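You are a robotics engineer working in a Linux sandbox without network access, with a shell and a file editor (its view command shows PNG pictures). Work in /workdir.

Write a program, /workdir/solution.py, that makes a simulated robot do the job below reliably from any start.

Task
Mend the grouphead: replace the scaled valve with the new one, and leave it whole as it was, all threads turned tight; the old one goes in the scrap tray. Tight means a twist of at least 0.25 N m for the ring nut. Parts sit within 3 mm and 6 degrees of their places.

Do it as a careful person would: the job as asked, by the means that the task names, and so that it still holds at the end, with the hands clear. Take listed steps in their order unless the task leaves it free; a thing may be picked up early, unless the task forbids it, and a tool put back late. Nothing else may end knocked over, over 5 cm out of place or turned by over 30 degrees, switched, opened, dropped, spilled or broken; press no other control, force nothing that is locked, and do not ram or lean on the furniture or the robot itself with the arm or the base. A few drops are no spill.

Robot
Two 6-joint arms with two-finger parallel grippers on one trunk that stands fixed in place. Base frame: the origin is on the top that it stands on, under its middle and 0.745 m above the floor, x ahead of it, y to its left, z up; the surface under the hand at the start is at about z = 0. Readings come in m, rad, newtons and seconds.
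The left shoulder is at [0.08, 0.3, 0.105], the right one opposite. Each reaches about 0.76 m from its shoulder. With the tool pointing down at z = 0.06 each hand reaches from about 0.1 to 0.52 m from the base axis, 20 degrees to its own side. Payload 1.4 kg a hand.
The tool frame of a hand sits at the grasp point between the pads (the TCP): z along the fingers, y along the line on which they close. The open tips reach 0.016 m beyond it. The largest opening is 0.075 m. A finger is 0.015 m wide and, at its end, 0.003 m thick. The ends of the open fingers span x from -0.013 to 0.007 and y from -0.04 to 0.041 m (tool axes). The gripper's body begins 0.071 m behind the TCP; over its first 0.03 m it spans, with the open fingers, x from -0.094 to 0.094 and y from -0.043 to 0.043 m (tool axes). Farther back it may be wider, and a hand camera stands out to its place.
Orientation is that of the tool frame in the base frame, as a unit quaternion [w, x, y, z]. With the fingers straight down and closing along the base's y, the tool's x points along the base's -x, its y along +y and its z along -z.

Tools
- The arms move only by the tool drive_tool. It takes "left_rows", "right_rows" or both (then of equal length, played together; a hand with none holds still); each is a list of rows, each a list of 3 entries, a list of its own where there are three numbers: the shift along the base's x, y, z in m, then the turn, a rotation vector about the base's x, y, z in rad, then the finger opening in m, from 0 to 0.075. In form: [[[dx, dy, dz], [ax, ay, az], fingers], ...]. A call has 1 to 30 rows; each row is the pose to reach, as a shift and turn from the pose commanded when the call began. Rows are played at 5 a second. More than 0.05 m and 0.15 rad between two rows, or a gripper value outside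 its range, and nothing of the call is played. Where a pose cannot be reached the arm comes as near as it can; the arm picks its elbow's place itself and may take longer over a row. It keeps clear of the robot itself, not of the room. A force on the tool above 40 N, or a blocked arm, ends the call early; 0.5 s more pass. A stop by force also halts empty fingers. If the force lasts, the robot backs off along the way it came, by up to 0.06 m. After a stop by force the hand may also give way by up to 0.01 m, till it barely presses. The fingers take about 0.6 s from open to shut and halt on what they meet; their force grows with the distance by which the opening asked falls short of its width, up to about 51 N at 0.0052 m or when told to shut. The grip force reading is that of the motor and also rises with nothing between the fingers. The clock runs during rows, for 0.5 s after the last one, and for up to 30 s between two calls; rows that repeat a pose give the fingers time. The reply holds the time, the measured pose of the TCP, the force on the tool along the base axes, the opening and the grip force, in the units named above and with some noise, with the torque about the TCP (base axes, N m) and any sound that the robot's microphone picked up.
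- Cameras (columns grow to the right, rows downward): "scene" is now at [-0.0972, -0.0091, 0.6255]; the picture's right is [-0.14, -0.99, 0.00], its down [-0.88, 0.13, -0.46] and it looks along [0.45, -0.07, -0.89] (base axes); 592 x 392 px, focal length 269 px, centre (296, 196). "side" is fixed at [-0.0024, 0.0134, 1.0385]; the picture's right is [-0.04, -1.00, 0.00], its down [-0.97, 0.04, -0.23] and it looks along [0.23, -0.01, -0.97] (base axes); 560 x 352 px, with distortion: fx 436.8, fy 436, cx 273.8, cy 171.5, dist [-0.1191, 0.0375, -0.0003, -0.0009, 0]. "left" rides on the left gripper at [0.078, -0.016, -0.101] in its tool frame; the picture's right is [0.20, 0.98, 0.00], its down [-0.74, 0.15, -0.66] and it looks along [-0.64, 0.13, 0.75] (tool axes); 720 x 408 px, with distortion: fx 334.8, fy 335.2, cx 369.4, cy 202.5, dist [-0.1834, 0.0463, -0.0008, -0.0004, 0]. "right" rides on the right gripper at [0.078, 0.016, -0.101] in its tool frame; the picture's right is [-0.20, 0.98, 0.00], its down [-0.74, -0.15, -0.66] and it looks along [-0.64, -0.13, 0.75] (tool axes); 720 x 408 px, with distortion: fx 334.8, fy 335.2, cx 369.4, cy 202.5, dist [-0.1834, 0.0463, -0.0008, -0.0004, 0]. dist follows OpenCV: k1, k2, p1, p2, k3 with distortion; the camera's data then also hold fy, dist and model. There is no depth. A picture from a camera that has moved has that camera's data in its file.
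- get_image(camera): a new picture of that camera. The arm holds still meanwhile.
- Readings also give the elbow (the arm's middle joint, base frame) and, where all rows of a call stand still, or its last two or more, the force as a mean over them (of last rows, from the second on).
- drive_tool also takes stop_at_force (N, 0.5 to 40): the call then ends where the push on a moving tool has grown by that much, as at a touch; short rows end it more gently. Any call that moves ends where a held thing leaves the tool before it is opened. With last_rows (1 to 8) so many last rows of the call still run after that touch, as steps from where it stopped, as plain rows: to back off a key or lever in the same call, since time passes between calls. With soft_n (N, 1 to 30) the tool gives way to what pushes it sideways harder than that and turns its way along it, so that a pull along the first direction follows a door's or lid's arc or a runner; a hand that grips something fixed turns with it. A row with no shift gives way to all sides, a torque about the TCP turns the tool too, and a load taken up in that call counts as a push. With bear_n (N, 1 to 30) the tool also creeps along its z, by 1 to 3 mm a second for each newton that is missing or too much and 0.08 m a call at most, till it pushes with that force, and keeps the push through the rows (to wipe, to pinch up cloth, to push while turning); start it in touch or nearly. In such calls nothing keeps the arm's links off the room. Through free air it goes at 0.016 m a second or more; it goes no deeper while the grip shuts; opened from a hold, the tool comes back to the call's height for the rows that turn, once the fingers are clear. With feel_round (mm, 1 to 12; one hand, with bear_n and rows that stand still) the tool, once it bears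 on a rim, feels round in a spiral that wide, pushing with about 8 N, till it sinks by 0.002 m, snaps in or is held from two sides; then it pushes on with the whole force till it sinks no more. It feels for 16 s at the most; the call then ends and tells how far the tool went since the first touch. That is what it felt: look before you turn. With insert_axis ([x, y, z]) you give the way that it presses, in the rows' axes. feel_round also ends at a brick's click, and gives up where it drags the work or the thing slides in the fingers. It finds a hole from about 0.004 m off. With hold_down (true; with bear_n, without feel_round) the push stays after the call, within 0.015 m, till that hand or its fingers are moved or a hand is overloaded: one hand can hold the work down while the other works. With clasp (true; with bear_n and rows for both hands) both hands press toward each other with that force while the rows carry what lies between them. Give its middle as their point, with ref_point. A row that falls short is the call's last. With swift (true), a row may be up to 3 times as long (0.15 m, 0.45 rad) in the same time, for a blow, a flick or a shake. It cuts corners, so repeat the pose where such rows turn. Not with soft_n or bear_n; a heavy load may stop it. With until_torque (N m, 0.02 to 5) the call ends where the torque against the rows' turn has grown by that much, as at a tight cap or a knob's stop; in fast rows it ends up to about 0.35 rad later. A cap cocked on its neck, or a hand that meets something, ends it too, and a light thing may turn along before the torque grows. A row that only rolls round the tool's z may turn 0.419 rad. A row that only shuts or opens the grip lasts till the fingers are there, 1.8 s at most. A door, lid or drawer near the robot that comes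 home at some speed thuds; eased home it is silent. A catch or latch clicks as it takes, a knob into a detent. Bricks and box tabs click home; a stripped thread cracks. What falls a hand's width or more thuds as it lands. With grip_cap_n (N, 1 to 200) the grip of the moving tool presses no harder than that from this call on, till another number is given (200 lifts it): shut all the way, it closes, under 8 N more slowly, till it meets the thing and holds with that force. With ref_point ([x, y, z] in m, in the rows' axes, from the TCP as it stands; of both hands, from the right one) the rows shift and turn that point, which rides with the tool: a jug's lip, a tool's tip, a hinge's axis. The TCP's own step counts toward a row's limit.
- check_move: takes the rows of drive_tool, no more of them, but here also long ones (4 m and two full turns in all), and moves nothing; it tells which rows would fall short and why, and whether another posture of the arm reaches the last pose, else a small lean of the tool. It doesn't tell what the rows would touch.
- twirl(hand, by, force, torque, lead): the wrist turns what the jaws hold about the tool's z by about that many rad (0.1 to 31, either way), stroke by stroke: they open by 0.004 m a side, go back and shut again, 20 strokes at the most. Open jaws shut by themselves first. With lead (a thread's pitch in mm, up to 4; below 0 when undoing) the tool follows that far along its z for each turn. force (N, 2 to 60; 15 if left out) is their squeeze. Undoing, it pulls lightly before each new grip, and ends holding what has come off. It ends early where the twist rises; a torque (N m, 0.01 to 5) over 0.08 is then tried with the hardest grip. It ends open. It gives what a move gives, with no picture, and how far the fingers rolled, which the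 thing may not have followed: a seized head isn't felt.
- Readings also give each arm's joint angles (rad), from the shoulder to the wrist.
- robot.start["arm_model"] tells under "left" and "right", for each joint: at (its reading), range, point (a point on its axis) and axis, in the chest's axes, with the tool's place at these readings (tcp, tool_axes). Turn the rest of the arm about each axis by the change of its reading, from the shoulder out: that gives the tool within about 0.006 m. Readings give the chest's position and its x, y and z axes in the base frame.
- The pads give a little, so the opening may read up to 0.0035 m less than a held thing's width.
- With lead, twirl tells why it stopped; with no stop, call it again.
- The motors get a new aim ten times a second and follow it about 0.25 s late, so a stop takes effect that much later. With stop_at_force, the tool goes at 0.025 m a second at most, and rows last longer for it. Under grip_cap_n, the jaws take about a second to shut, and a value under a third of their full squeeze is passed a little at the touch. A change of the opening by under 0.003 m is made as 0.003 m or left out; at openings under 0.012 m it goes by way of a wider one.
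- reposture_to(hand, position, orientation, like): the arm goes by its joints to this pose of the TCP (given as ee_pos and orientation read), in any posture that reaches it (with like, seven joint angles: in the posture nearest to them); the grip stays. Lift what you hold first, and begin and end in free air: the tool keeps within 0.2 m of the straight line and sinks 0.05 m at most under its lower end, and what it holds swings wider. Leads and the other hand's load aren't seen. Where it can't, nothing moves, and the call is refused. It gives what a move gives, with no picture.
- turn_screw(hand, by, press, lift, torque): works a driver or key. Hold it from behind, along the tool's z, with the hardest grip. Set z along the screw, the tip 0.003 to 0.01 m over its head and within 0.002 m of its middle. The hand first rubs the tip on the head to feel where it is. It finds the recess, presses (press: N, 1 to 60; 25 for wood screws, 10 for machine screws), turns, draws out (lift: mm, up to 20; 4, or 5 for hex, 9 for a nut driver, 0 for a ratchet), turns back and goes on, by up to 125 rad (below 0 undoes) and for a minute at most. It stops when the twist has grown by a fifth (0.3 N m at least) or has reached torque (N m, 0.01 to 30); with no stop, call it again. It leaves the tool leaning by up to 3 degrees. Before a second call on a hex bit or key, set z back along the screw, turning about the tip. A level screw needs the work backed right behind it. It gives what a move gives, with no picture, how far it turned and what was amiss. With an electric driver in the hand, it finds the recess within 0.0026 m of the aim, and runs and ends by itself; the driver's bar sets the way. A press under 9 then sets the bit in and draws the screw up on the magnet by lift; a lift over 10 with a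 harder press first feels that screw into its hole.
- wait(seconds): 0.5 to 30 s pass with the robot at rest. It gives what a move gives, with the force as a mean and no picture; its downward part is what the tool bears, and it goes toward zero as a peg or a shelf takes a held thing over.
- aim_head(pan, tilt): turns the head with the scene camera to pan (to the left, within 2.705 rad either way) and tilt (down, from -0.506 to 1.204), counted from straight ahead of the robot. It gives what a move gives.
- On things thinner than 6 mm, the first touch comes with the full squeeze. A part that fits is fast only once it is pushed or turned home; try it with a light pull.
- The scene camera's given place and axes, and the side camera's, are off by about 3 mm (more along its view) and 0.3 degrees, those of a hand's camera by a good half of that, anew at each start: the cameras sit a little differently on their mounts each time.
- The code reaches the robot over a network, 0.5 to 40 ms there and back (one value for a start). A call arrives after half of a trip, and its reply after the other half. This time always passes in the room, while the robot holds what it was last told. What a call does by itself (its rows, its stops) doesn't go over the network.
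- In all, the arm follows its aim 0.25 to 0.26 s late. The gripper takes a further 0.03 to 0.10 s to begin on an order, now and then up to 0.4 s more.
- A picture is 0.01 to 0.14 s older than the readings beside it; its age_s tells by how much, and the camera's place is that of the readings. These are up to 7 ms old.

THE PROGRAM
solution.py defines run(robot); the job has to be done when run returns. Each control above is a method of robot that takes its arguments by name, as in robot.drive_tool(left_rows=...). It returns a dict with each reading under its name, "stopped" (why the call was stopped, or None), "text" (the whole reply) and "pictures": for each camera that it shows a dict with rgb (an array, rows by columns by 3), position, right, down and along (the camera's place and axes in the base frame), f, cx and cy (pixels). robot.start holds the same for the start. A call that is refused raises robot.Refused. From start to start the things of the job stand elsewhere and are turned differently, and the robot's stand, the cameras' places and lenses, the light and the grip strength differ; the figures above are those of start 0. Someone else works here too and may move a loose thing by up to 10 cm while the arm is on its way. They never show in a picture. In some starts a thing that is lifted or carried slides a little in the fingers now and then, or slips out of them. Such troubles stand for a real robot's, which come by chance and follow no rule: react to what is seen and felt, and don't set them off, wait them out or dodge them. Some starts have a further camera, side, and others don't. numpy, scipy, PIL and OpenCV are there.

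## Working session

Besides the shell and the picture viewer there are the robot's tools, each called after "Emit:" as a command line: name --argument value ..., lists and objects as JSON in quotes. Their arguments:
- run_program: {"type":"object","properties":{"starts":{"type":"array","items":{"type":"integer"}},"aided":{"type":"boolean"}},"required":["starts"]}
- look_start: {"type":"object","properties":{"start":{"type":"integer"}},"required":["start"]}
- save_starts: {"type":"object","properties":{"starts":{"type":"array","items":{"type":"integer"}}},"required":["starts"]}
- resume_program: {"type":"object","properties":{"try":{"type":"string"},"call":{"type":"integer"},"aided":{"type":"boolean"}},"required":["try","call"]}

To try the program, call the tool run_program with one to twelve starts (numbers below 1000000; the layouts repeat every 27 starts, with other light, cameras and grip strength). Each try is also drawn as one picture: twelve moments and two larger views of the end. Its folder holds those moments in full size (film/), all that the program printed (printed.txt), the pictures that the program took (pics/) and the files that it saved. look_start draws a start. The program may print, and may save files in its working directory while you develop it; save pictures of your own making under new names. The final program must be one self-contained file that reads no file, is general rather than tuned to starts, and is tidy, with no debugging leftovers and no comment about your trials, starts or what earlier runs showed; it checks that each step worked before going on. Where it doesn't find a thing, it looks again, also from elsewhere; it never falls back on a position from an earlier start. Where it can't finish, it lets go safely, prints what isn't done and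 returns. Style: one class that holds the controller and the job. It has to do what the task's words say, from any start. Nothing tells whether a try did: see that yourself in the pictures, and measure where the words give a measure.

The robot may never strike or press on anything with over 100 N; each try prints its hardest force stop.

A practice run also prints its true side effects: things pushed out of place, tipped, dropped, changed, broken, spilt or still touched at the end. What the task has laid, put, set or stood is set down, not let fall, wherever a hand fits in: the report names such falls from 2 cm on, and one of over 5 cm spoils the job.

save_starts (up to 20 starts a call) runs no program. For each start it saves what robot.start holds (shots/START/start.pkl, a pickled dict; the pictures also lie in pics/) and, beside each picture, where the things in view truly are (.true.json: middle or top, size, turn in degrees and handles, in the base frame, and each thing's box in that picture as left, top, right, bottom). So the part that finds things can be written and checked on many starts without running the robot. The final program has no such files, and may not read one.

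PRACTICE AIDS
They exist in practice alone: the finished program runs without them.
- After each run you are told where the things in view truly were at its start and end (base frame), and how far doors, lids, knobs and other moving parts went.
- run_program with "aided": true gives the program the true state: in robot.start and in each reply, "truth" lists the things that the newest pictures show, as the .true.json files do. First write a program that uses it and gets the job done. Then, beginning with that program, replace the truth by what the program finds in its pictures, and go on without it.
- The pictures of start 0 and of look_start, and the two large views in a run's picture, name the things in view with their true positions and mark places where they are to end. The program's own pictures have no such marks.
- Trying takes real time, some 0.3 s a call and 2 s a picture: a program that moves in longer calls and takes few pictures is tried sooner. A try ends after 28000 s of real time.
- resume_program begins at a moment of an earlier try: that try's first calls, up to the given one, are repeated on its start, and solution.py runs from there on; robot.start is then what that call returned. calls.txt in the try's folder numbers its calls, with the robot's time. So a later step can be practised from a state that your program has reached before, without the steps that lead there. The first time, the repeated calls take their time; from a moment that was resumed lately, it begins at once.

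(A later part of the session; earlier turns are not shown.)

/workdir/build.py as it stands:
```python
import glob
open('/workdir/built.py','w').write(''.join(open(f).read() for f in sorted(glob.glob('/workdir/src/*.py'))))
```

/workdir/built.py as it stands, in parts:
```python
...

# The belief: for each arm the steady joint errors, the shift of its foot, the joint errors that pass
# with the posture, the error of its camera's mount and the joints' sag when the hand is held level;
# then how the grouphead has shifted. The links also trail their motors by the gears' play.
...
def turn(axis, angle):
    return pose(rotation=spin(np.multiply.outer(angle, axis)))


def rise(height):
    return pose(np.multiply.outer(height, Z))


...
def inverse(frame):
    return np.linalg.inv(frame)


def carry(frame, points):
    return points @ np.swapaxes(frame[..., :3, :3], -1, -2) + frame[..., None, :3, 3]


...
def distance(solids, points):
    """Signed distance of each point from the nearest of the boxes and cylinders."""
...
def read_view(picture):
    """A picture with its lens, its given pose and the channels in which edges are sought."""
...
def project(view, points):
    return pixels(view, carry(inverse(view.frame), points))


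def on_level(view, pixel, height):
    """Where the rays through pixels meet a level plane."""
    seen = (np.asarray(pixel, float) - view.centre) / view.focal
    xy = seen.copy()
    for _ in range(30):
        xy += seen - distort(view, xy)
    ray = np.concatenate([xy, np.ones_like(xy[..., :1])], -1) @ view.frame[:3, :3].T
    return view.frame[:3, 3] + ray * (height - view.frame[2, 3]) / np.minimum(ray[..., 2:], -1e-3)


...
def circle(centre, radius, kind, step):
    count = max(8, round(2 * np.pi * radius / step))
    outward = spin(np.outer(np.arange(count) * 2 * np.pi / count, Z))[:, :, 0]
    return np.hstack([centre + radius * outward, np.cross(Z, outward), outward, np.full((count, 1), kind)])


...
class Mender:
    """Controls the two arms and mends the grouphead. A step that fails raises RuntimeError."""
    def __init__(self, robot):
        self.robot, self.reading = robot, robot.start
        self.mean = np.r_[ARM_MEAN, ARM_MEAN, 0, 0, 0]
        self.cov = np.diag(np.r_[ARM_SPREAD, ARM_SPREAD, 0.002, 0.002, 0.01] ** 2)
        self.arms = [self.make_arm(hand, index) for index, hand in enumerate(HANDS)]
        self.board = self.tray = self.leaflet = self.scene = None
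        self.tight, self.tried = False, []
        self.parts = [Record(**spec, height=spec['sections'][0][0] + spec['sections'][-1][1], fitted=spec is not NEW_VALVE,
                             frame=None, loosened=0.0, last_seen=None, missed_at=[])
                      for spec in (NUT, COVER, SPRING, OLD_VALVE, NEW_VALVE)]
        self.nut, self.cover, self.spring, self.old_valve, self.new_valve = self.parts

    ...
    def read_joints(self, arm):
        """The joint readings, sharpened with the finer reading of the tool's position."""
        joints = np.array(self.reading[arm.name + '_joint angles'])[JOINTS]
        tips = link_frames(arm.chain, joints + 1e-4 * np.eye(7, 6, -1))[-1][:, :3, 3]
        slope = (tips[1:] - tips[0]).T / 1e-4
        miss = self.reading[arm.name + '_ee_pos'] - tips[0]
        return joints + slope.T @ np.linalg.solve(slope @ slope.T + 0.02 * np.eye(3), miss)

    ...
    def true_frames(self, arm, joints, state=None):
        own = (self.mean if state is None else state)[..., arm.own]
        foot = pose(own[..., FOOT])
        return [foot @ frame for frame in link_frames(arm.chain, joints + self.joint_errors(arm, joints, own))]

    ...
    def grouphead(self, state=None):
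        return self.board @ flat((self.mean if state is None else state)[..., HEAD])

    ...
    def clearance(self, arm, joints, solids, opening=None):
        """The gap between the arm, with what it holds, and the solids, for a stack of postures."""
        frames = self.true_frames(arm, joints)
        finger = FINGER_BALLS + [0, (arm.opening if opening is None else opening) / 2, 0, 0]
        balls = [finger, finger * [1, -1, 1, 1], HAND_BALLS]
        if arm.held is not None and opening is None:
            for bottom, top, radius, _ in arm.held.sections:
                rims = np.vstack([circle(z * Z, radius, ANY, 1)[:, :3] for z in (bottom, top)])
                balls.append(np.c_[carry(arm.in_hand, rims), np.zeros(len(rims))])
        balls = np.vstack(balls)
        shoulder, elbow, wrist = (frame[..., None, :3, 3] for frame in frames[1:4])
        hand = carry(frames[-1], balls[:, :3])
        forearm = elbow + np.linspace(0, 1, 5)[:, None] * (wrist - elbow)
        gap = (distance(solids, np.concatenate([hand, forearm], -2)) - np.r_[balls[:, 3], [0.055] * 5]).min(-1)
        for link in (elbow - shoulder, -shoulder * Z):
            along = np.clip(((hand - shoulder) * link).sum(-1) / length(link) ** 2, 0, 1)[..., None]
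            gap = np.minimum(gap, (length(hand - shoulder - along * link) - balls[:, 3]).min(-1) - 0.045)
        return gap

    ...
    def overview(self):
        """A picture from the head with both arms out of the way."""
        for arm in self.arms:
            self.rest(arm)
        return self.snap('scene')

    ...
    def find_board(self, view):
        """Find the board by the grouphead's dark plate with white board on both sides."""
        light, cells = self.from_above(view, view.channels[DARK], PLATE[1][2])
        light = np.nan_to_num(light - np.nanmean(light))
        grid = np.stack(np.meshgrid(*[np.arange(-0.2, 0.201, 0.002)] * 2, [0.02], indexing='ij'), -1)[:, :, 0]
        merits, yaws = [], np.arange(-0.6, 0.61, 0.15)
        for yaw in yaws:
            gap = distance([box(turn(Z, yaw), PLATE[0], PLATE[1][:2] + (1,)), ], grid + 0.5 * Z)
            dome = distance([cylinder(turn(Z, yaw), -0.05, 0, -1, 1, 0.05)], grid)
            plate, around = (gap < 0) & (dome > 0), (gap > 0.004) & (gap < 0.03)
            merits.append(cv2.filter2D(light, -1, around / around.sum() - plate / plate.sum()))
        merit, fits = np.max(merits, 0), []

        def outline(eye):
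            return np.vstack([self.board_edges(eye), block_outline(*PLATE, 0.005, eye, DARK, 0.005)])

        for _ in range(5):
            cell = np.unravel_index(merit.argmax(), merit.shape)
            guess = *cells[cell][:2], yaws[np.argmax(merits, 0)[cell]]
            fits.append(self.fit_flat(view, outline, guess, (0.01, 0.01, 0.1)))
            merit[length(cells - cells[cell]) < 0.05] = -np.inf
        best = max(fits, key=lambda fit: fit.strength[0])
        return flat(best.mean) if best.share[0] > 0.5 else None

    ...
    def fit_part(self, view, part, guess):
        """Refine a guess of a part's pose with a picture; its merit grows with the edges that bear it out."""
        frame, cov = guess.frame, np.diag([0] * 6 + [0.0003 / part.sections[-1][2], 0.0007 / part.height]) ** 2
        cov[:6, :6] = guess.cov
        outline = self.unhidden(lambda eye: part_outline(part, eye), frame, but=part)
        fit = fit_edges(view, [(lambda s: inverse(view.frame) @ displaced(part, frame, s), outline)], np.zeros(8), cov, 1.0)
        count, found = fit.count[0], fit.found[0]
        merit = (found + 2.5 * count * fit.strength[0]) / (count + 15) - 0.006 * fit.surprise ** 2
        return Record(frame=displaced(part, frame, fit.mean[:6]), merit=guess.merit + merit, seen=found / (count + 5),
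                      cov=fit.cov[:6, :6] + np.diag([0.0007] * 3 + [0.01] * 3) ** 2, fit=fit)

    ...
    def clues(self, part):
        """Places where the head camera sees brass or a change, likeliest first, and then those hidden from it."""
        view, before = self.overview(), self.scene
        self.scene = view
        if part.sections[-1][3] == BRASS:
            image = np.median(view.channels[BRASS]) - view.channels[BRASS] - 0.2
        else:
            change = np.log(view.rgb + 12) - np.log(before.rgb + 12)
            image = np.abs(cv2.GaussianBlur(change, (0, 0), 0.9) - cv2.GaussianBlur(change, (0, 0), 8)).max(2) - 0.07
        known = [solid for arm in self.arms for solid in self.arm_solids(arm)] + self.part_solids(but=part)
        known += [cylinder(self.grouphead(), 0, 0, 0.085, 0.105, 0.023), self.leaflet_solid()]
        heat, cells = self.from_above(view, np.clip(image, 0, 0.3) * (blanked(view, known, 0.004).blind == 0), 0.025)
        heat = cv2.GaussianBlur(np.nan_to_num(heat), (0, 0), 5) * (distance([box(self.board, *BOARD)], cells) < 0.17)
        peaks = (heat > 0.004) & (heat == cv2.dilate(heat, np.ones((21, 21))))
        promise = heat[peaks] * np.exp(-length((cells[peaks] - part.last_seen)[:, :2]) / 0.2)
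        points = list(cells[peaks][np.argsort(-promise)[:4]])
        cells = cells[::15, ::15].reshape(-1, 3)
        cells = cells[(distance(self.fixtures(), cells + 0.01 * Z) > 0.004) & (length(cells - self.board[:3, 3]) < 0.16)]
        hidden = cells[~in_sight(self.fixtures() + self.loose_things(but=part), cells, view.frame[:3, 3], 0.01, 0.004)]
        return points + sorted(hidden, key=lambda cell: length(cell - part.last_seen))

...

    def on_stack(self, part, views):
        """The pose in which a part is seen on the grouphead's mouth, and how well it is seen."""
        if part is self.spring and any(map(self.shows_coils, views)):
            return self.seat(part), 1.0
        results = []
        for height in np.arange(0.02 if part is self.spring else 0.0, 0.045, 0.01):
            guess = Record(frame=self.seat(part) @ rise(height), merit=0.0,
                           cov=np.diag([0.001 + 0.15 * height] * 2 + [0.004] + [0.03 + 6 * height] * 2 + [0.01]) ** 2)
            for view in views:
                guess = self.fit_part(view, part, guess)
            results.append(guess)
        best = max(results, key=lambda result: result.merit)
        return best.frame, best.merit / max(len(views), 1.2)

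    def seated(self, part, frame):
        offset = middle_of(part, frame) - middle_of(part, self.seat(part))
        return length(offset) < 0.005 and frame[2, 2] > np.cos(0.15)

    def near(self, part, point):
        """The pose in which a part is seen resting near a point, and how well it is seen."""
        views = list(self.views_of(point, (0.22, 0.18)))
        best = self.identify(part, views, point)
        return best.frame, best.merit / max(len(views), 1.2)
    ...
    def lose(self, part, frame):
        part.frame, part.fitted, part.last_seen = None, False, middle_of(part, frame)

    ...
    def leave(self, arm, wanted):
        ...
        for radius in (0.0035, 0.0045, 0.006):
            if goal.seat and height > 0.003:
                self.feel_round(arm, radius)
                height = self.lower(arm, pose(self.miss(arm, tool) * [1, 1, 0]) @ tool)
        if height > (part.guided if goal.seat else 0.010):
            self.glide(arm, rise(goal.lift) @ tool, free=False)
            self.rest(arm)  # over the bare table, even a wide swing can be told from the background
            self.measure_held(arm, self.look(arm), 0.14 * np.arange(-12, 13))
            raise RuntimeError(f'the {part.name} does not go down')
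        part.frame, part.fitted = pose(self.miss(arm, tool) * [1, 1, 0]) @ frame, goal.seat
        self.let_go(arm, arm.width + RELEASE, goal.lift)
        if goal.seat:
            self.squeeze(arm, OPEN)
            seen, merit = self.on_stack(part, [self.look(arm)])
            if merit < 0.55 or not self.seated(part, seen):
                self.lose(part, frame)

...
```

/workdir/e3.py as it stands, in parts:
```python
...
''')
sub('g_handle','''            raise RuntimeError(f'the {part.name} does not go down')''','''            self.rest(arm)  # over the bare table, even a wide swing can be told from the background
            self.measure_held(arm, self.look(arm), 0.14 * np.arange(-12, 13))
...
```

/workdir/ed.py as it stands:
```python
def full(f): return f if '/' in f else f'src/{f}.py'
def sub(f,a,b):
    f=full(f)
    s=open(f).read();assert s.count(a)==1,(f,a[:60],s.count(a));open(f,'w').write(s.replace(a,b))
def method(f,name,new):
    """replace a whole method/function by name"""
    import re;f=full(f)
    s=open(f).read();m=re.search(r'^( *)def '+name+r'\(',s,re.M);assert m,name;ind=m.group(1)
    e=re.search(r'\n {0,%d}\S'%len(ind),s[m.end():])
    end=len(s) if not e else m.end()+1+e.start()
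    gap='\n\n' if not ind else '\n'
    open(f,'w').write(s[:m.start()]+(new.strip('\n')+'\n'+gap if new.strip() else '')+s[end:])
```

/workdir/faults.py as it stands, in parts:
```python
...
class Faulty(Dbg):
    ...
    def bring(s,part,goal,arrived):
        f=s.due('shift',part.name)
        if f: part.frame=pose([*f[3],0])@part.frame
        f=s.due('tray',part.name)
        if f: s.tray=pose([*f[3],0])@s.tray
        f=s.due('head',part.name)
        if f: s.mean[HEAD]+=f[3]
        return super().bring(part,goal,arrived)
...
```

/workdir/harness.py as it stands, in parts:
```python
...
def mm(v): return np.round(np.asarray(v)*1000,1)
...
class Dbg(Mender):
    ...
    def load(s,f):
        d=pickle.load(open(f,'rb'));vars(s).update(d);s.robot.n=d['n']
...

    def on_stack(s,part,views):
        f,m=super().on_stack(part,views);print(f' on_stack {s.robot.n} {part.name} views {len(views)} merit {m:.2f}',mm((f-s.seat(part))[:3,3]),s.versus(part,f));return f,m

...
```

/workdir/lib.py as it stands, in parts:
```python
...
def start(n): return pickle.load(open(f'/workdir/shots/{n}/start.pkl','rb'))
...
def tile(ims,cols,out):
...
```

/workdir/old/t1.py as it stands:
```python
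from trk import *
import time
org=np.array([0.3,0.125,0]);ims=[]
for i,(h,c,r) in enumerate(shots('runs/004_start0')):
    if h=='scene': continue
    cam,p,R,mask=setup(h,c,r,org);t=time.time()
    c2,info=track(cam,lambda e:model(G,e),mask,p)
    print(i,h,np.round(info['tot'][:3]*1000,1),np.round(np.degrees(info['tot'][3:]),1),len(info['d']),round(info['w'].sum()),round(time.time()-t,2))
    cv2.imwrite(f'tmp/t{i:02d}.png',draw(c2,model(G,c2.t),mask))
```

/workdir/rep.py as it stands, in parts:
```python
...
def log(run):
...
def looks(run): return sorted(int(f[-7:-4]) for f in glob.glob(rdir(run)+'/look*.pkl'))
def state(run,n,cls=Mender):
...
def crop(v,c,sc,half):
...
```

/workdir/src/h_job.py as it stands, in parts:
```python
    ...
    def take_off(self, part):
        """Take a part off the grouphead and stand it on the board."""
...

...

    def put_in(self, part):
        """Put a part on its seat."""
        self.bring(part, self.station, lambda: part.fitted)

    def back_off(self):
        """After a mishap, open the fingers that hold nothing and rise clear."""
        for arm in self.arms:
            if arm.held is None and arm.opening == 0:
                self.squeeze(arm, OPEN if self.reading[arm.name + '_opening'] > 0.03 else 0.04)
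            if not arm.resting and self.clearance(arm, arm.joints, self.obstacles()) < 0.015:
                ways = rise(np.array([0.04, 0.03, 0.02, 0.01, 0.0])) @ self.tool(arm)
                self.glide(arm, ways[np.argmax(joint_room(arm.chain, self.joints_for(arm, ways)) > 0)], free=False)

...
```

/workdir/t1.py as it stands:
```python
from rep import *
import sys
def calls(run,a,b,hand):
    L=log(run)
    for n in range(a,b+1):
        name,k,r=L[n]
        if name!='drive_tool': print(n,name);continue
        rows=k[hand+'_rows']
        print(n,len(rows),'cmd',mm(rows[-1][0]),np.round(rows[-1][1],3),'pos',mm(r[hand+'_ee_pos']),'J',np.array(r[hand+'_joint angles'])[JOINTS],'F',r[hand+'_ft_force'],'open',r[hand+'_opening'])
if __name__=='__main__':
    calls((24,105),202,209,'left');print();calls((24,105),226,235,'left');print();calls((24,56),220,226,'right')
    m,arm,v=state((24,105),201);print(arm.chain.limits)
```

View /workdir/v1.png

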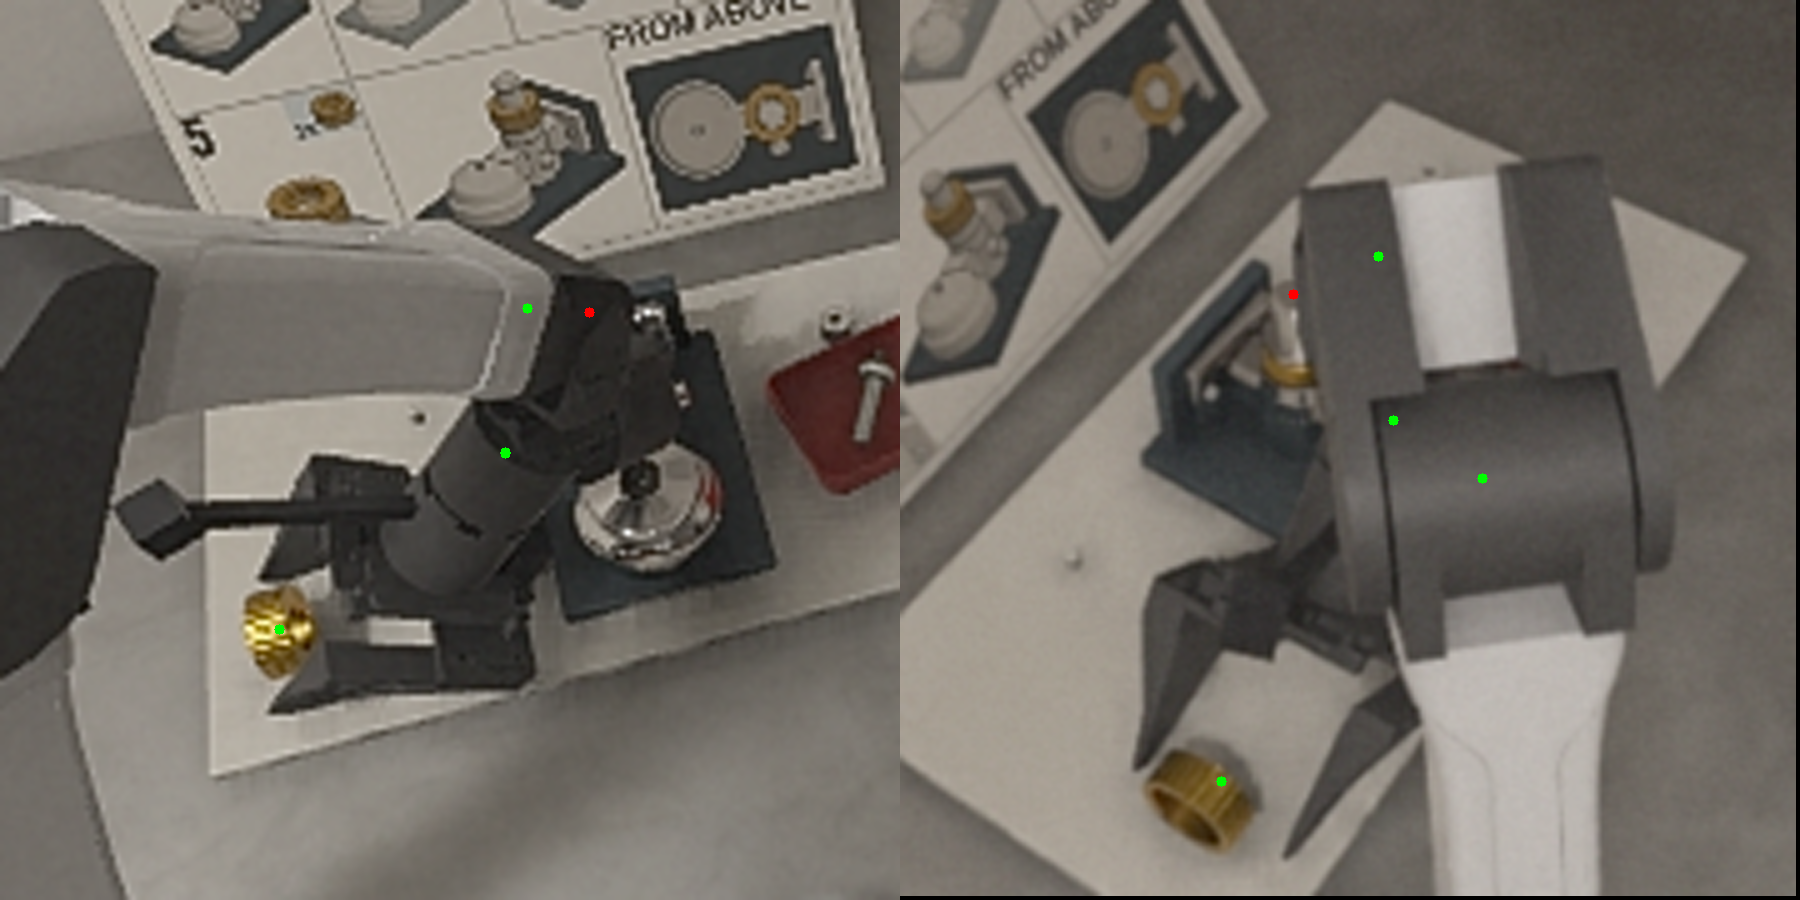

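```bash
cd /workdir; cat > t2.py <<'E'
from t1 import *
s=start(0);mo=s['arm_model']['right']
print(np.array(mo['point'])[3:],np.array(mo['axis'])[3:])
def circ(im,v,o,sc,c,r,col):
    p=(project(v,c[None])[0]-o)*sc;d=carry(inverse(v.frame),c[None])[0]
    cv2.circle(im,tuple(p.astype(int)),int(sc*v.focal[0]*r/d[2]),col,1)
ims=[]
def show(m,arm,v,j,sc=4):
    F=m.true_frames(arm,j)
    im,o=crop(v,project(v,F[4][None,:3,3])[0],sc,75)
    for x,r in ((0,0.003),(0.05,0.003),(0.1,0.003),(-0.05,0.003)):
        circ(im,v,o,sc,carry(F[3],np.array([[x,0,0.074]]))[0],r,(0,255,0) if x>=0 else (0,0,255))
    circ(im,v,o,sc,F[3][:3,3],0.055,(255,255,0))
    for x in (-0.04,-0.075): circ(im,v,o,sc,carry(F[3],np.array([[x,0,0.074]]))[0],0.04,(0,255,255))
    ims.append(im)
run=(26,128)
m,arm,v=state(run,351);L=log(run);m.reading=L[354][2];j=m.read_joints(arm)
d=json.load(open(f'runs/027_start128/pics/400_scene.json'));d=d.get('camera',d);d['rgb']=cv2.imread(f'runs/027_start128/pics/400_scene.png')[:,:,::-1]
v=read_view(d);show(m,arm,v,j);show(m,m.arms[1],v,m.arms[1].joints)
for S in (0,3):
    class R: start=start(S)
    m=Mender(R)
    for cam in ('scene','side'):
        if cam in R.start['pictures']:
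            for arm in m.arms: show(m,arm,read_view(R.start['pictures'][cam]),arm.joints)
tile(ims[:6],3,'v1.png')
E
python t2.py
```

```text
[[ 0.1956 -0.299   0.2374]
 [ 0.4472 -0.2972  0.2552]
 [ 0.4851 -0.2969  0.1804]
 [ 0.4449 -0.2969  0.1459]] [[-0.0073  1.      0.    ]
 [-0.0073  1.      0.    ]
 [-0.9997 -0.0073  0.0213]
 [-0.0214  0.0094 -0.9997]]
```

View /workdir/v1.png

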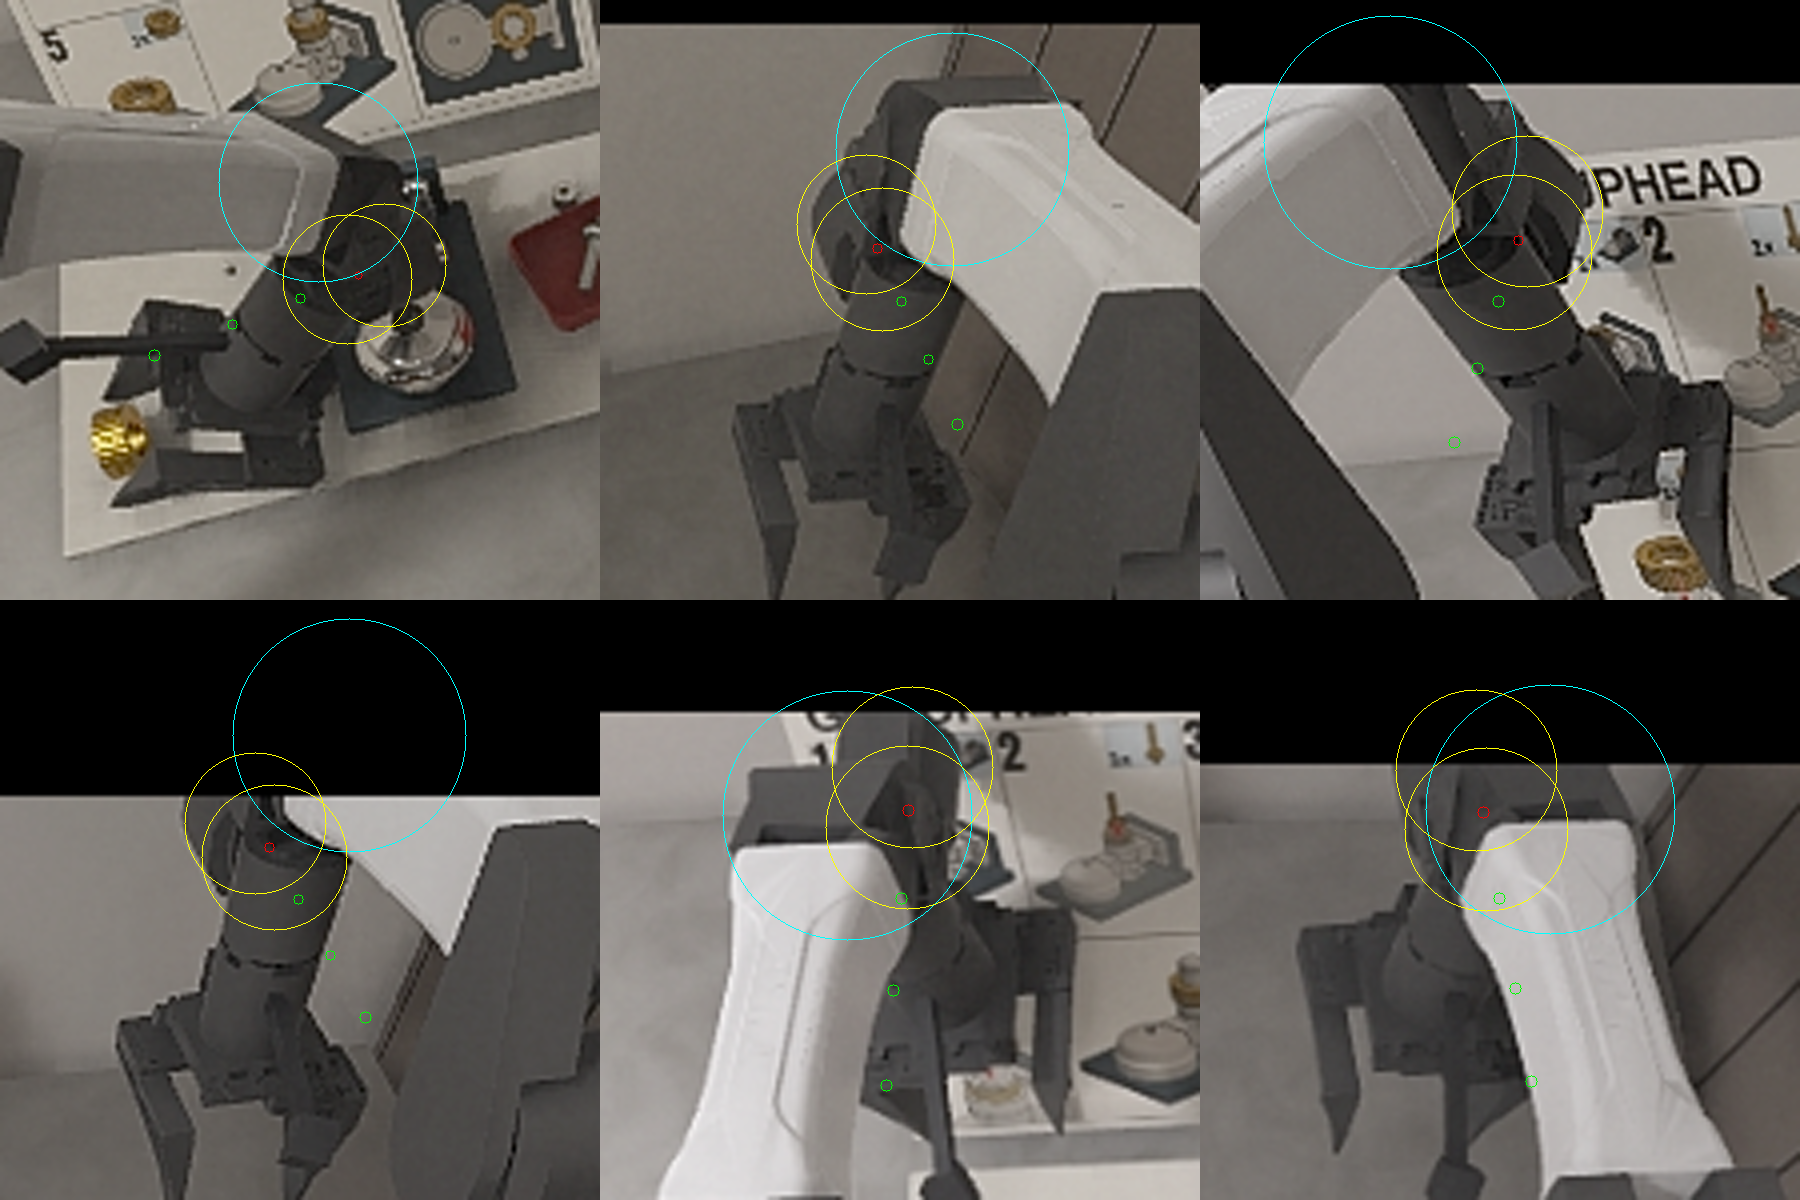

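```bash
cd /workdir; cp -r src old/src_026; cat > e1.py <<'E'
from ed import *
sub('a_head',"""
# The belief: for""","""WRIST_BALLS = np.array([(-0.070, 0, 0.074, 0.042), (-0.045, 0, 0.040, 0.040)])  # the wrist's motor, on the fourth link

# The belief: for""")
sub('d_core',"""        forearm = elbow + np.linspace(0, 1, 5)[:, None] * (wrist - elbow)
        gap = (distance(solids, np.concatenate([hand, forearm], -2)) - np.r_[balls[:, 3], [0.055] * 5]).min(-1)
""","""        forearm = elbow + np.linspace(0, 1, 5)[:, None] * (wrist - elbow)
        centres = np.concatenate([hand, carry(frames[3], WRIST_BALLS[:, :3]), forearm], -2)
        gap = (distance(solids, centres) - np.r_[balls[:, 3], WRIST_BALLS[:, 3], [0.055] * 5]).min(-1)
""")
sub('d_core',"last_seen=None, missed_at=[])","last_seen=None, missed_at=[], balked=0)")
sub('f_find',"""        view, before = self.overview(), self.scene
        self.scene = view
""","""        view = self.overview()
""")
sub('f_find',"np.log(before.rgb + 12)","np.log(self.scene.rgb + 12)")
sub('f_find',"""        points = list(cells[peaks][np.argsort(-promise)[:4]])
""","""        points = list(cells[peaks][np.argsort(-promise)[:4]]) + [np.r_[part.last_seen[:2], 0.025]]
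""")
sub('f_find','''"""Places where the head camera sees brass or a change, likeliest first, and then those hidden from it."""''',
'''"""Places to search: where the head camera sees brass or a change, where the part was, and the hidden ones."""''')
method('f_find','on_stack','''
    def on_stack(self, part, views):
        """The pose in which a part is seen on the grouphead's mouth, and how well it is seen.

        It may sit high, and with pictures from two sides it is also sought hanging askew.
        """
        seat, mouth = self.seat(part), self.grouphead() @ rise(MOUTH_TOP)
        if part is self.spring and any(map(self.shows_coils, views)):
            return seat, 1.0
        ways = [(height, np.eye(4)) for height in np.arange(0.02 if part is self.spring else 0.0, 0.045, 0.01)]
        if len(views) > 1:
            ways += [(0.025, tilt) for tilt in mouth @ ROUND[::4] @ turn(Y, 0.5) @ inverse(mouth)]
        best = Record(frame=seat, merit=0.0)
        for height, tilt in ways:
            guess = Record(frame=tilt @ seat @ rise(height), merit=0.0,
                           cov=np.diag([0.001 + 0.15 * height] * 2 + [0.004] + [0.03 + 6 * height] * 2 + [0.01]) ** 2)
            for view in views:
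                guess = self.fit_part(view, part, guess)
            if guess.merit > best.merit and guess.frame[2, 3] > seat[2, 3] - 0.006:
                best = guess
        return best.frame, best.merit / max(len(views), 1.2)
''')
sub('g_handle',"""            raise RuntimeError(f'the {part.name} does not go down')""","""            part.balked += 1
            raise RuntimeError(f'the {part.name} does not go down')""")
method('h_job','put_in','''
    def put_in(self, part):
        """Put a part on its seat. If it keeps balking, set it aside and see to the one beneath it."""
        stack = [other for other in self.parts[::-1] if other.seat <= part.seat and other is not self.old_valve]
        if part.balked > 1:
            self.take_off(part)
            part.balked = 0
            for beneath in stack[-2:-1]:
                self.lose(beneath, self.seat(beneath))
        for other in stack:
            self.bring(other, self.station, lambda: other.fitted)
''')
E
python e1.py; cat > t3.py <<'E'
from rep import *
import re
for f in sorted(glob.glob('runs/02[456]_start*/dbg.txt')):
    run=tuple(map(int,re.findall(r'(\d+)_start(\d+)',f)[0]))
    for l in open(f):
        if l.startswith(' on_stack') and 'views 2' in l:
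            n=int(l.split()[1]);name=' '.join(l.split()[2:4])
            ls=[k for k in looks(run) if k<=n][-2:]
            m,arm,v2=state(run,ls[1]);_,_,v1=state(run,ls[0])
            part=[p for p in m.parts if p.name==name][0]
            t=time.time();fr,me=m.on_stack(part,[v1,v2])
            print(run,n,name,'old',' '.join(l.split()[7:])[:32],'| new %.2f'%me,mm((fr-m.seat(part))[:3,3]),tilt(fr),m.seated(part,fr),l.split()[-1],'%.0fs'%(time.time()-t))
E
python t3.py
```

```text
(24, 102) 208 new valve old 0.76 [2. 3.6 0.6] err [1.3 1.9 0 | new 0.76 [2.  3.6 0.6] 3 True 3/0 4s
(24, 102) 361 valve cover old 1.24 [0.3 0.1 2.8] err [0. 1.2 2 | new 1.24 [0.3 0.1 2.8] 1 True 1/0 5s
(24, 106) 215 new valve old 1.02 [0.4 0.2 1.3] err [0.4 1.1  | new 1.02 [0.4 0.2 1.3] 1 True 1/0 4s
(24, 107) 226 new valve old 0.95 [ 3.3 -1.6 2. ] err [1.2 0. | new 0.95 [ 3.3 -1.6  2. ] 3 True 3/0 4s
(24, 56) 370 valve cover old 1.20 [ 0.7 -1. 3. ] err [0.4 0.4 | new 1.20 [ 0.7 -1.   3. ] 2 True 2/0 5s
(24, 59) 227 new valve old 0.79 [ 1.4 0.6 -0.1] err [ 1.8 0 | new 0.79 [ 1.4  0.6 -0.1] 1 True 1/0 4s
(24, 75) 210 new valve old 0.83 [0.4 0.7 0.5] err [0.9 1.1  | new 0.83 [0.4 0.7 0.5] 1 True 1/0 4s
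(24, 75) 347 valve cover old 1.29 [ 0.2 -0.7 2.8] err [1.1 0. | new 1.29 [ 0.2 -0.7  2.8] 1 True 1/0 5s
(24, 78) 196 new valve old 0.95 [ 0.3 1. -0.1] err [ 0.3 1. | new 0.95 [ 0.3  1.  -0.1] 1 True 1/0 4s
(24, 79) 226 new valve old 0.87 [0.4 1. 0.8] err [ 0.6 -0.1 | new 0.87 [0.4 1.  0.8] 0 True 0/0 4s
(24, 80) 225 new valve old 0.97 [2.1 0.5 0.4] err [1.6 1.3  | new 0.97 [2.1 0.5 0.4] 1 True 1/0 4s
(24, 83) 228 new valve old 0.84 [3. 3.6 1.1] err [1.6 2.7 1 | new 0.84 [3.  3.6 1.1] 4 True 4/0 4s
(24, 83) 422 valve cover old 1.10 [ 0.5 -0.8 2.7] err [-0. 0. | new 1.10 [ 0.5 -0.8  2.7] 1 True 1/0 5s
(24, 86) 232 new valve old 0.87 [0.3 0.2 0.3] err [-0.5 0.1 | new 0.87 [0.3 0.2 0.3] 0 True 0/0 4s
(25, 114) 205 new valve old 0.89 [3.7 0.7 0.7] err [2. 1.7 0 | new 0.89 [3.7 0.7 0.7] 3 True 3/0 5s
(25, 115) 112 valve cover old 1.20 [-0.4 0.1 2.4] err [0.7 1.  | new 1.20 [-0.4  0.1  2.4] 0 True 0/0 6s
(25, 117) 276 new valve old 0.93 [-0.2 2.8 1.5] err [0. 1.6  | new 0.93 [-0.2  2.8  1.5] 2 True 2/0 4s
(25, 120) 270 valve cover old 1.16 [1.4 0. 3. ] err [0.1 1. 3. | new 1.16 [1.4 0.  3. ] 1 True 1/0 5s
(25, 122) 213 new valve old 0.93 [-0. 1.8 0.8] err [0.5 0.8  | new 0.93 [-0.   1.8  0.8] 1 True 1/0 4s
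(25, 124) 224 new valve old 0.89 [-0.9 0.7 1.3] err [0.3 1.1 | new 0.89 [-0.9  0.7  1.3] 1 True 1/0 4s
(25, 125) 230 valve spring old 1.00 [0. 0. 0.] err [ 0. -1.2 0. | new 1.00 [0. 0. 0.] 0 True 0/0 0s
(25, 125) 274 valve cover old 1.10 [1.1 0.5 3. ] err [0.9 0.6  | new 1.10 [1.1 0.5 3. ] 1 True 1/0 5s
(26, 108) 99 ring nut old 1.29 [ 0.1 -0. 0.4] err [0.3 0.6 | new 1.29 [ 0.1 -0.   0.4] 1 True 1/0 4s
(26, 108) 236 new valve old 0.85 [0.2 0.9 1.5] err [1. 1.6 1 | new 0.85 [0.2 0.9 1.5] 1 True 1/0 4s
(26, 109) 130 valve spring old 1.00 [0. 0. 0.] err [-0. 0.2 -0. | new 1.00 [0. 0. 0.] 0 True 0/0 0s
(26, 109) 207 new valve old 0.78 [-0.5 1.5 -0.3] err [-0.3 1 | new 0.78 [-0.5  1.5 -0.3] 1 True 1/0 5s
(26, 109) 290 valve cover old 1.27 [0.8 0.1 2.4] err [-0.5 0.1 | new 1.27 [0.8 0.1 2.4] 1 True 1/0 5s
(26, 111) 158 scaled valve old 1.21 [-0.6 0.7 0.8] err [-0.3 1. | new 1.21 [-0.6  0.7  0.8] 0 True 0/0 4s
(26, 111) 214 new valve old 1.02 [0.4 1.2 0.5] err [0.7 1.4  | new 1.02 [0.4 1.2 0.5] 0 True 0/0 3s
(26, 118) 138 valve cover old 1.20 [0.7 0.2 1.9] err [0.5 0.5  | new 1.20 [0.7 0.2 1.9] 1 True 1/0 4s
(26, 121) 136 valve spring old 1.00 [0. 0. 0.] err [-0.3 -0.5 0 | new 1.00 [0. 0. 0.] 0 True 0/0 0s
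(26, 126) 156 scaled valve old 1.23 [-0.3 0.6 1.8] err [-0.4 0. | new 1.23 [-0.3  0.6  1.8] 0 True 0/0 4s
(26, 126) 533 valve cover old 0.92 [ -2.3 0.3 -13.3] err [ -64 | new 0.77 [-6.9  1.9 -1.7] 8 False 2/0 5s
(26, 126) 537 valve cover old 0.97 [ -0.5 0.1 -14.3] err [ -64 | new 0.79 [-2.1  3.6 -4.1] 2 False 2/0 5s
(26, 128) 100 ring nut old 1.32 [-0.4 0.3 0.1] err [-0.2 1. | new 1.32 [-0.4  0.3  0.1] 0 True 0/0 4s
(26, 128) 170 scaled valve old 1.24 [-0.4 0.2 0.7] err [-0.4 0. | new 1.24 [-0.4  0.2  0.7] 0 True 0/0 4s
(26, 128) 229 new valve old 0.92 [0.1 0.9 1.2] err [-0. 1.7  | new 0.92 [0.1 0.9 1.2] 1 True 1/0 4s
(26, 130) 182 new valve old 0.98 [-0.1 -0.2 0.7] err [0.2 0. | new 0.98 [-0.1 -0.2  0.7] 1 True 1/0 4s
(26, 131) 236 valve spring old 0.39 [-4.8 4.5 17.5] err [-0.4 1 | new 0.44 [-5.8  2.9 17.3] 38 False 18/0 2s
(26, 131) 280 valve spring old 1.00 [0. 0. 0.] err [-0.9 -0.1 0 | new 1.00 [0. 0. 0.] 0 True 0/0 0s
(26, 132) 202 new valve old 0.71 [-1.5 4. 1. ] err [-0.9 2.7 | new 0.71 [-1.5  4.   1. ] 4 True 4/0 4s
(26, 135) 250 valve cover old 0.61 [-7.2 3.3 13.5] err [ 0.7 - | new 1.47 [-3.1  7.  28. ] 33 False 1/33 5s
(26, 135) 335 valve cover old 0.67 [ 0.9 -0.6 1.6] err [ 18.1  | new 1.28 [-6.5  2.2 28.9] 33 False 2/32 6s
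(26, 136) 288 ring nut old 1.14 [-0.1 0.3 -0.1] err [-0.1 0 | new 1.14 [-0.1  0.3 -0.1] 1 True 1/0 4s
```

```bash
cd /workdir; cat > t3.py <<'E'
import re,glob,collections
import numpy as np
D=collections.defaultdict(list)
for f in sorted(glob.glob('runs/02[2-6]_start*/dbg.txt')):
    for l in open(f):
        m=re.match(r' near \d+ (\w+ \w+) .*merit (\S+) .* err \[(.*?)\] tilt (\d+)/(\d+)',l)
        if m:
            e=np.linalg.norm(np.array(m[3].split(),float))
            D[m[1],e<8].append((float(m[2]),int(m[5])))
for k in sorted(D):
    v=sorted(D[k]);print(k,len(v),v[:12] if k[1] else v[-10:])
E
python t3.py
```

```text
('new valve', np.False_) 75 [(0.23, 0), (0.23, 82), (0.27, 0), (0.28, 0), (0.28, 82), (0.3, 0), (0.34, 0), (0.34, 0), (0.39, 0), (0.45, 0)]
('new valve', np.True_) 70 [(1.09, 115), (1.09, 115), (1.1, 115), (1.11, 115), (1.11, 115), (1.13, 0), (1.14, 115), (1.14, 115), (1.15, 82), (1.15, 82), (1.16, 82), (1.18, 0)]
('ring nut', np.True_) 7 [(1.25, 0), (1.25, 0), (1.29, 180), (1.39, 0), (1.4, 0), (1.51, 90), (1.55, 90)]
('scaled valve', np.True_) 48 [(0.88, 99), (1.05, 99), (1.07, 99), (1.11, 99), (1.13, 99), (1.14, 99), (1.14, 99), (1.14, 99), (1.17, 99), (1.17, 99), (1.18, 99), (1.19, 99)]
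('valve cover', np.False_) 62 [(0.69, 0), (0.69, 0), (0.69, 0), (0.7, 0), (0.71, 0), (0.71, 0), (0.72, 0), (0.74, 0), (0.74, 0), (0.75, 0)]
('valve cover', np.True_) 6 [(1.05, 0), (1.18, 0), (1.24, 0), (1.26, 0), (1.27, 0), (1.3, 0)]
('valve spring', np.False_) 28 [(0.39, 0), (0.39, 0), (0.39, 0), (0.4, 0), (0.4, 0), (0.4, 0), (0.4, 0), (0.41, 0), (0.43, 0), (0.56, 0)]
('valve spring', np.True_) 2 [(0.84, 0), (0.94, 0)]
```

```bash
cd /workdir; cat > e1.py <<'E'
from ed import *
sub('f_find',"        return best.frame, best.merit / max(len(views), 1.2)\n\n    def seated",
"        likeness = 0.25 if part is self.cover else 0.0  # the bare mouth has edges much like the cover's\n        return best.frame, best.merit / max(len(views), 1.2) - likeness\n\n    def seated")
method('c_vision','on_level','')
sub('f_find',"** 2, fit=fit)","** 2)")
sub('e_look',"(1,)), ], grid","(1,))], grid")
E
python e1.py; python build.py; awk 'length>120{print FILENAME":"FNR": "$0}' src/*.py; python -m pyflakes built.py 2>&1 | head; python -m pycodestyle --max-line-length=120 built.py 2>&1 | head -3
```

```text
src/c_vision.py:127:     rings = [circle(height * Z, radius, ANY, 0.002) for height, radius in part.rings if (eye[2] > height) == (height > 0)]
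src/c_vision.py:240:     count, found, total = (np.bincount(edges.owner, w, len(bodies)) for w in (None, hit, hit * np.minimum(strength, 0.4)))
src/c_vision.py:241:     return Record(mean=mean + basis @ offset, cov=basis @ np.linalg.inv(information) @ basis.T, count=count, found=found,
src/d_core.py:14:         self.parts = [Record(**spec, height=spec['sections'][0][0] + spec['sections'][-1][1], fitted=spec is not NEW_VALVE,
src/d_core.py:75:                 box(head, (-0.01, -0.043, 0.04), (0.01, 0, 0.06)), box(head, (0.04, -0.038, 0.025), (0.05, 0.038, 0.078)),
src/d_core.py:88:         walls = (((x0, y0, 0), (x1, y1, TRAY_FLOOR)), ((x0, y0, 0), (x0 + 0.005, y1, top)), ((x1 - 0.005, y0, 0), (x1, y1, top)),
src/d_core.py:304:         for first, second in sorted(product(after_start, before_goal), key=lambda two: cost([ends[0], *two, goal]))[:200]:
src/d_core.py:340:         cost = 0.15 * joints[..., 0, 5] ** 2 + 0.5 * np.exp(-np.maximum(room, 0) / 0.06) + np.exp(-np.maximum(gap, -0.01) / 0.004)
src/e_look.py:127:         cells = np.stack(np.meshgrid(np.arange(0.08, 0.7, 0.002), np.arange(-0.6, 0.6, 0.002), [height], indexing='ij'), -1)
src/e_look.py:161:         body, shifts = (lambda s: inverse(view.frame) @ self.board @ flat(s), self.grouphead_edges), np.arange(-0.1, 0.11, 0.04)
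src/e_look.py:189:                 corners = np.array([(0, low[1], low[2]), (0, high[1], low[2]), (0, high[1], high[2]), (0, low[1], high[2])])
src/e_look.py:214:                 fits.append((self.fit_flat(view, self.tray_edges, (*middle[:2], yaw), (0.008, 0.008, 0.2), height), height))
src/f_find.py:16:         fit = fit_edges(view, [(lambda s: inverse(view.frame) @ displaced(part, frame, s), outline)], np.zeros(8), cov, 1.0)
src/f_find.py:45:         ways = [(0, 0)] + [(0, np.pi)] * (part is self.nut or part is self.cover) + list(product(headings, [max(part.rests)]))
src/f_find.py:70:         cells = cells[(distance(self.fixtures(), cells + 0.01 * Z) > 0.004) & (length(cells - self.board[:3, 3]) < 0.16)]
src/f_find.py:82:         return colour > -0.35 and light > np.median(sample(view.channels[DARK], rim)) - 0.25 and not unseen(view, coils).any()
src/g_handle.py:26:         return self.station(part, [self.resting(part, spots[i], heading, tilt) for i, heading in ways], [cost[i] for i, _ in ways])
src/g_handle.py:72:                 if pitches.max() > 1.65 or back > 0.0168 or (distance(wider, fingers) < FINGER_BALLS[:, 3] + 0.0005).any():
src/g_handle.py:90:                 leaving, _ = self.rate_station(arm, goal, grip.frames, (grip.width + RELEASE, grip.width), solids, False)
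src/g_handle.py:218:         return (np.abs(carry(inverse(self.tray), middle_of(part, frame)[None])[0, :2]) < np.subtract(TRAY[1][:2], 0.008)).all()
src/h_job.py:8:             grips = turn(Z, np.arctan2(away[1], away[0]) + headings) @ rise(self.nut.holds[0][0]) @ turn(Y, -lean) @ DOWNWARD
src/h_job.py:201:         opening = [('undo the ring nut', self.unscrew)] + [(f'take off the {part.name}', self.take_off, part) for part in parts]
src/h_job.py:202:         exchange = [('scrap the scaled valve', self.scrap, self.old_valve), ('fit the new valve', self.put_in, self.new_valve)]
src/h_job.py:203:         closing = [(f'fit the {part.name}', self.put_in, part) for part in parts[::-1]] + [('tighten the ring nut', self.screw_down)]
python3.13: No module named pyflakes
python3.13: No module named pycodestyle
```

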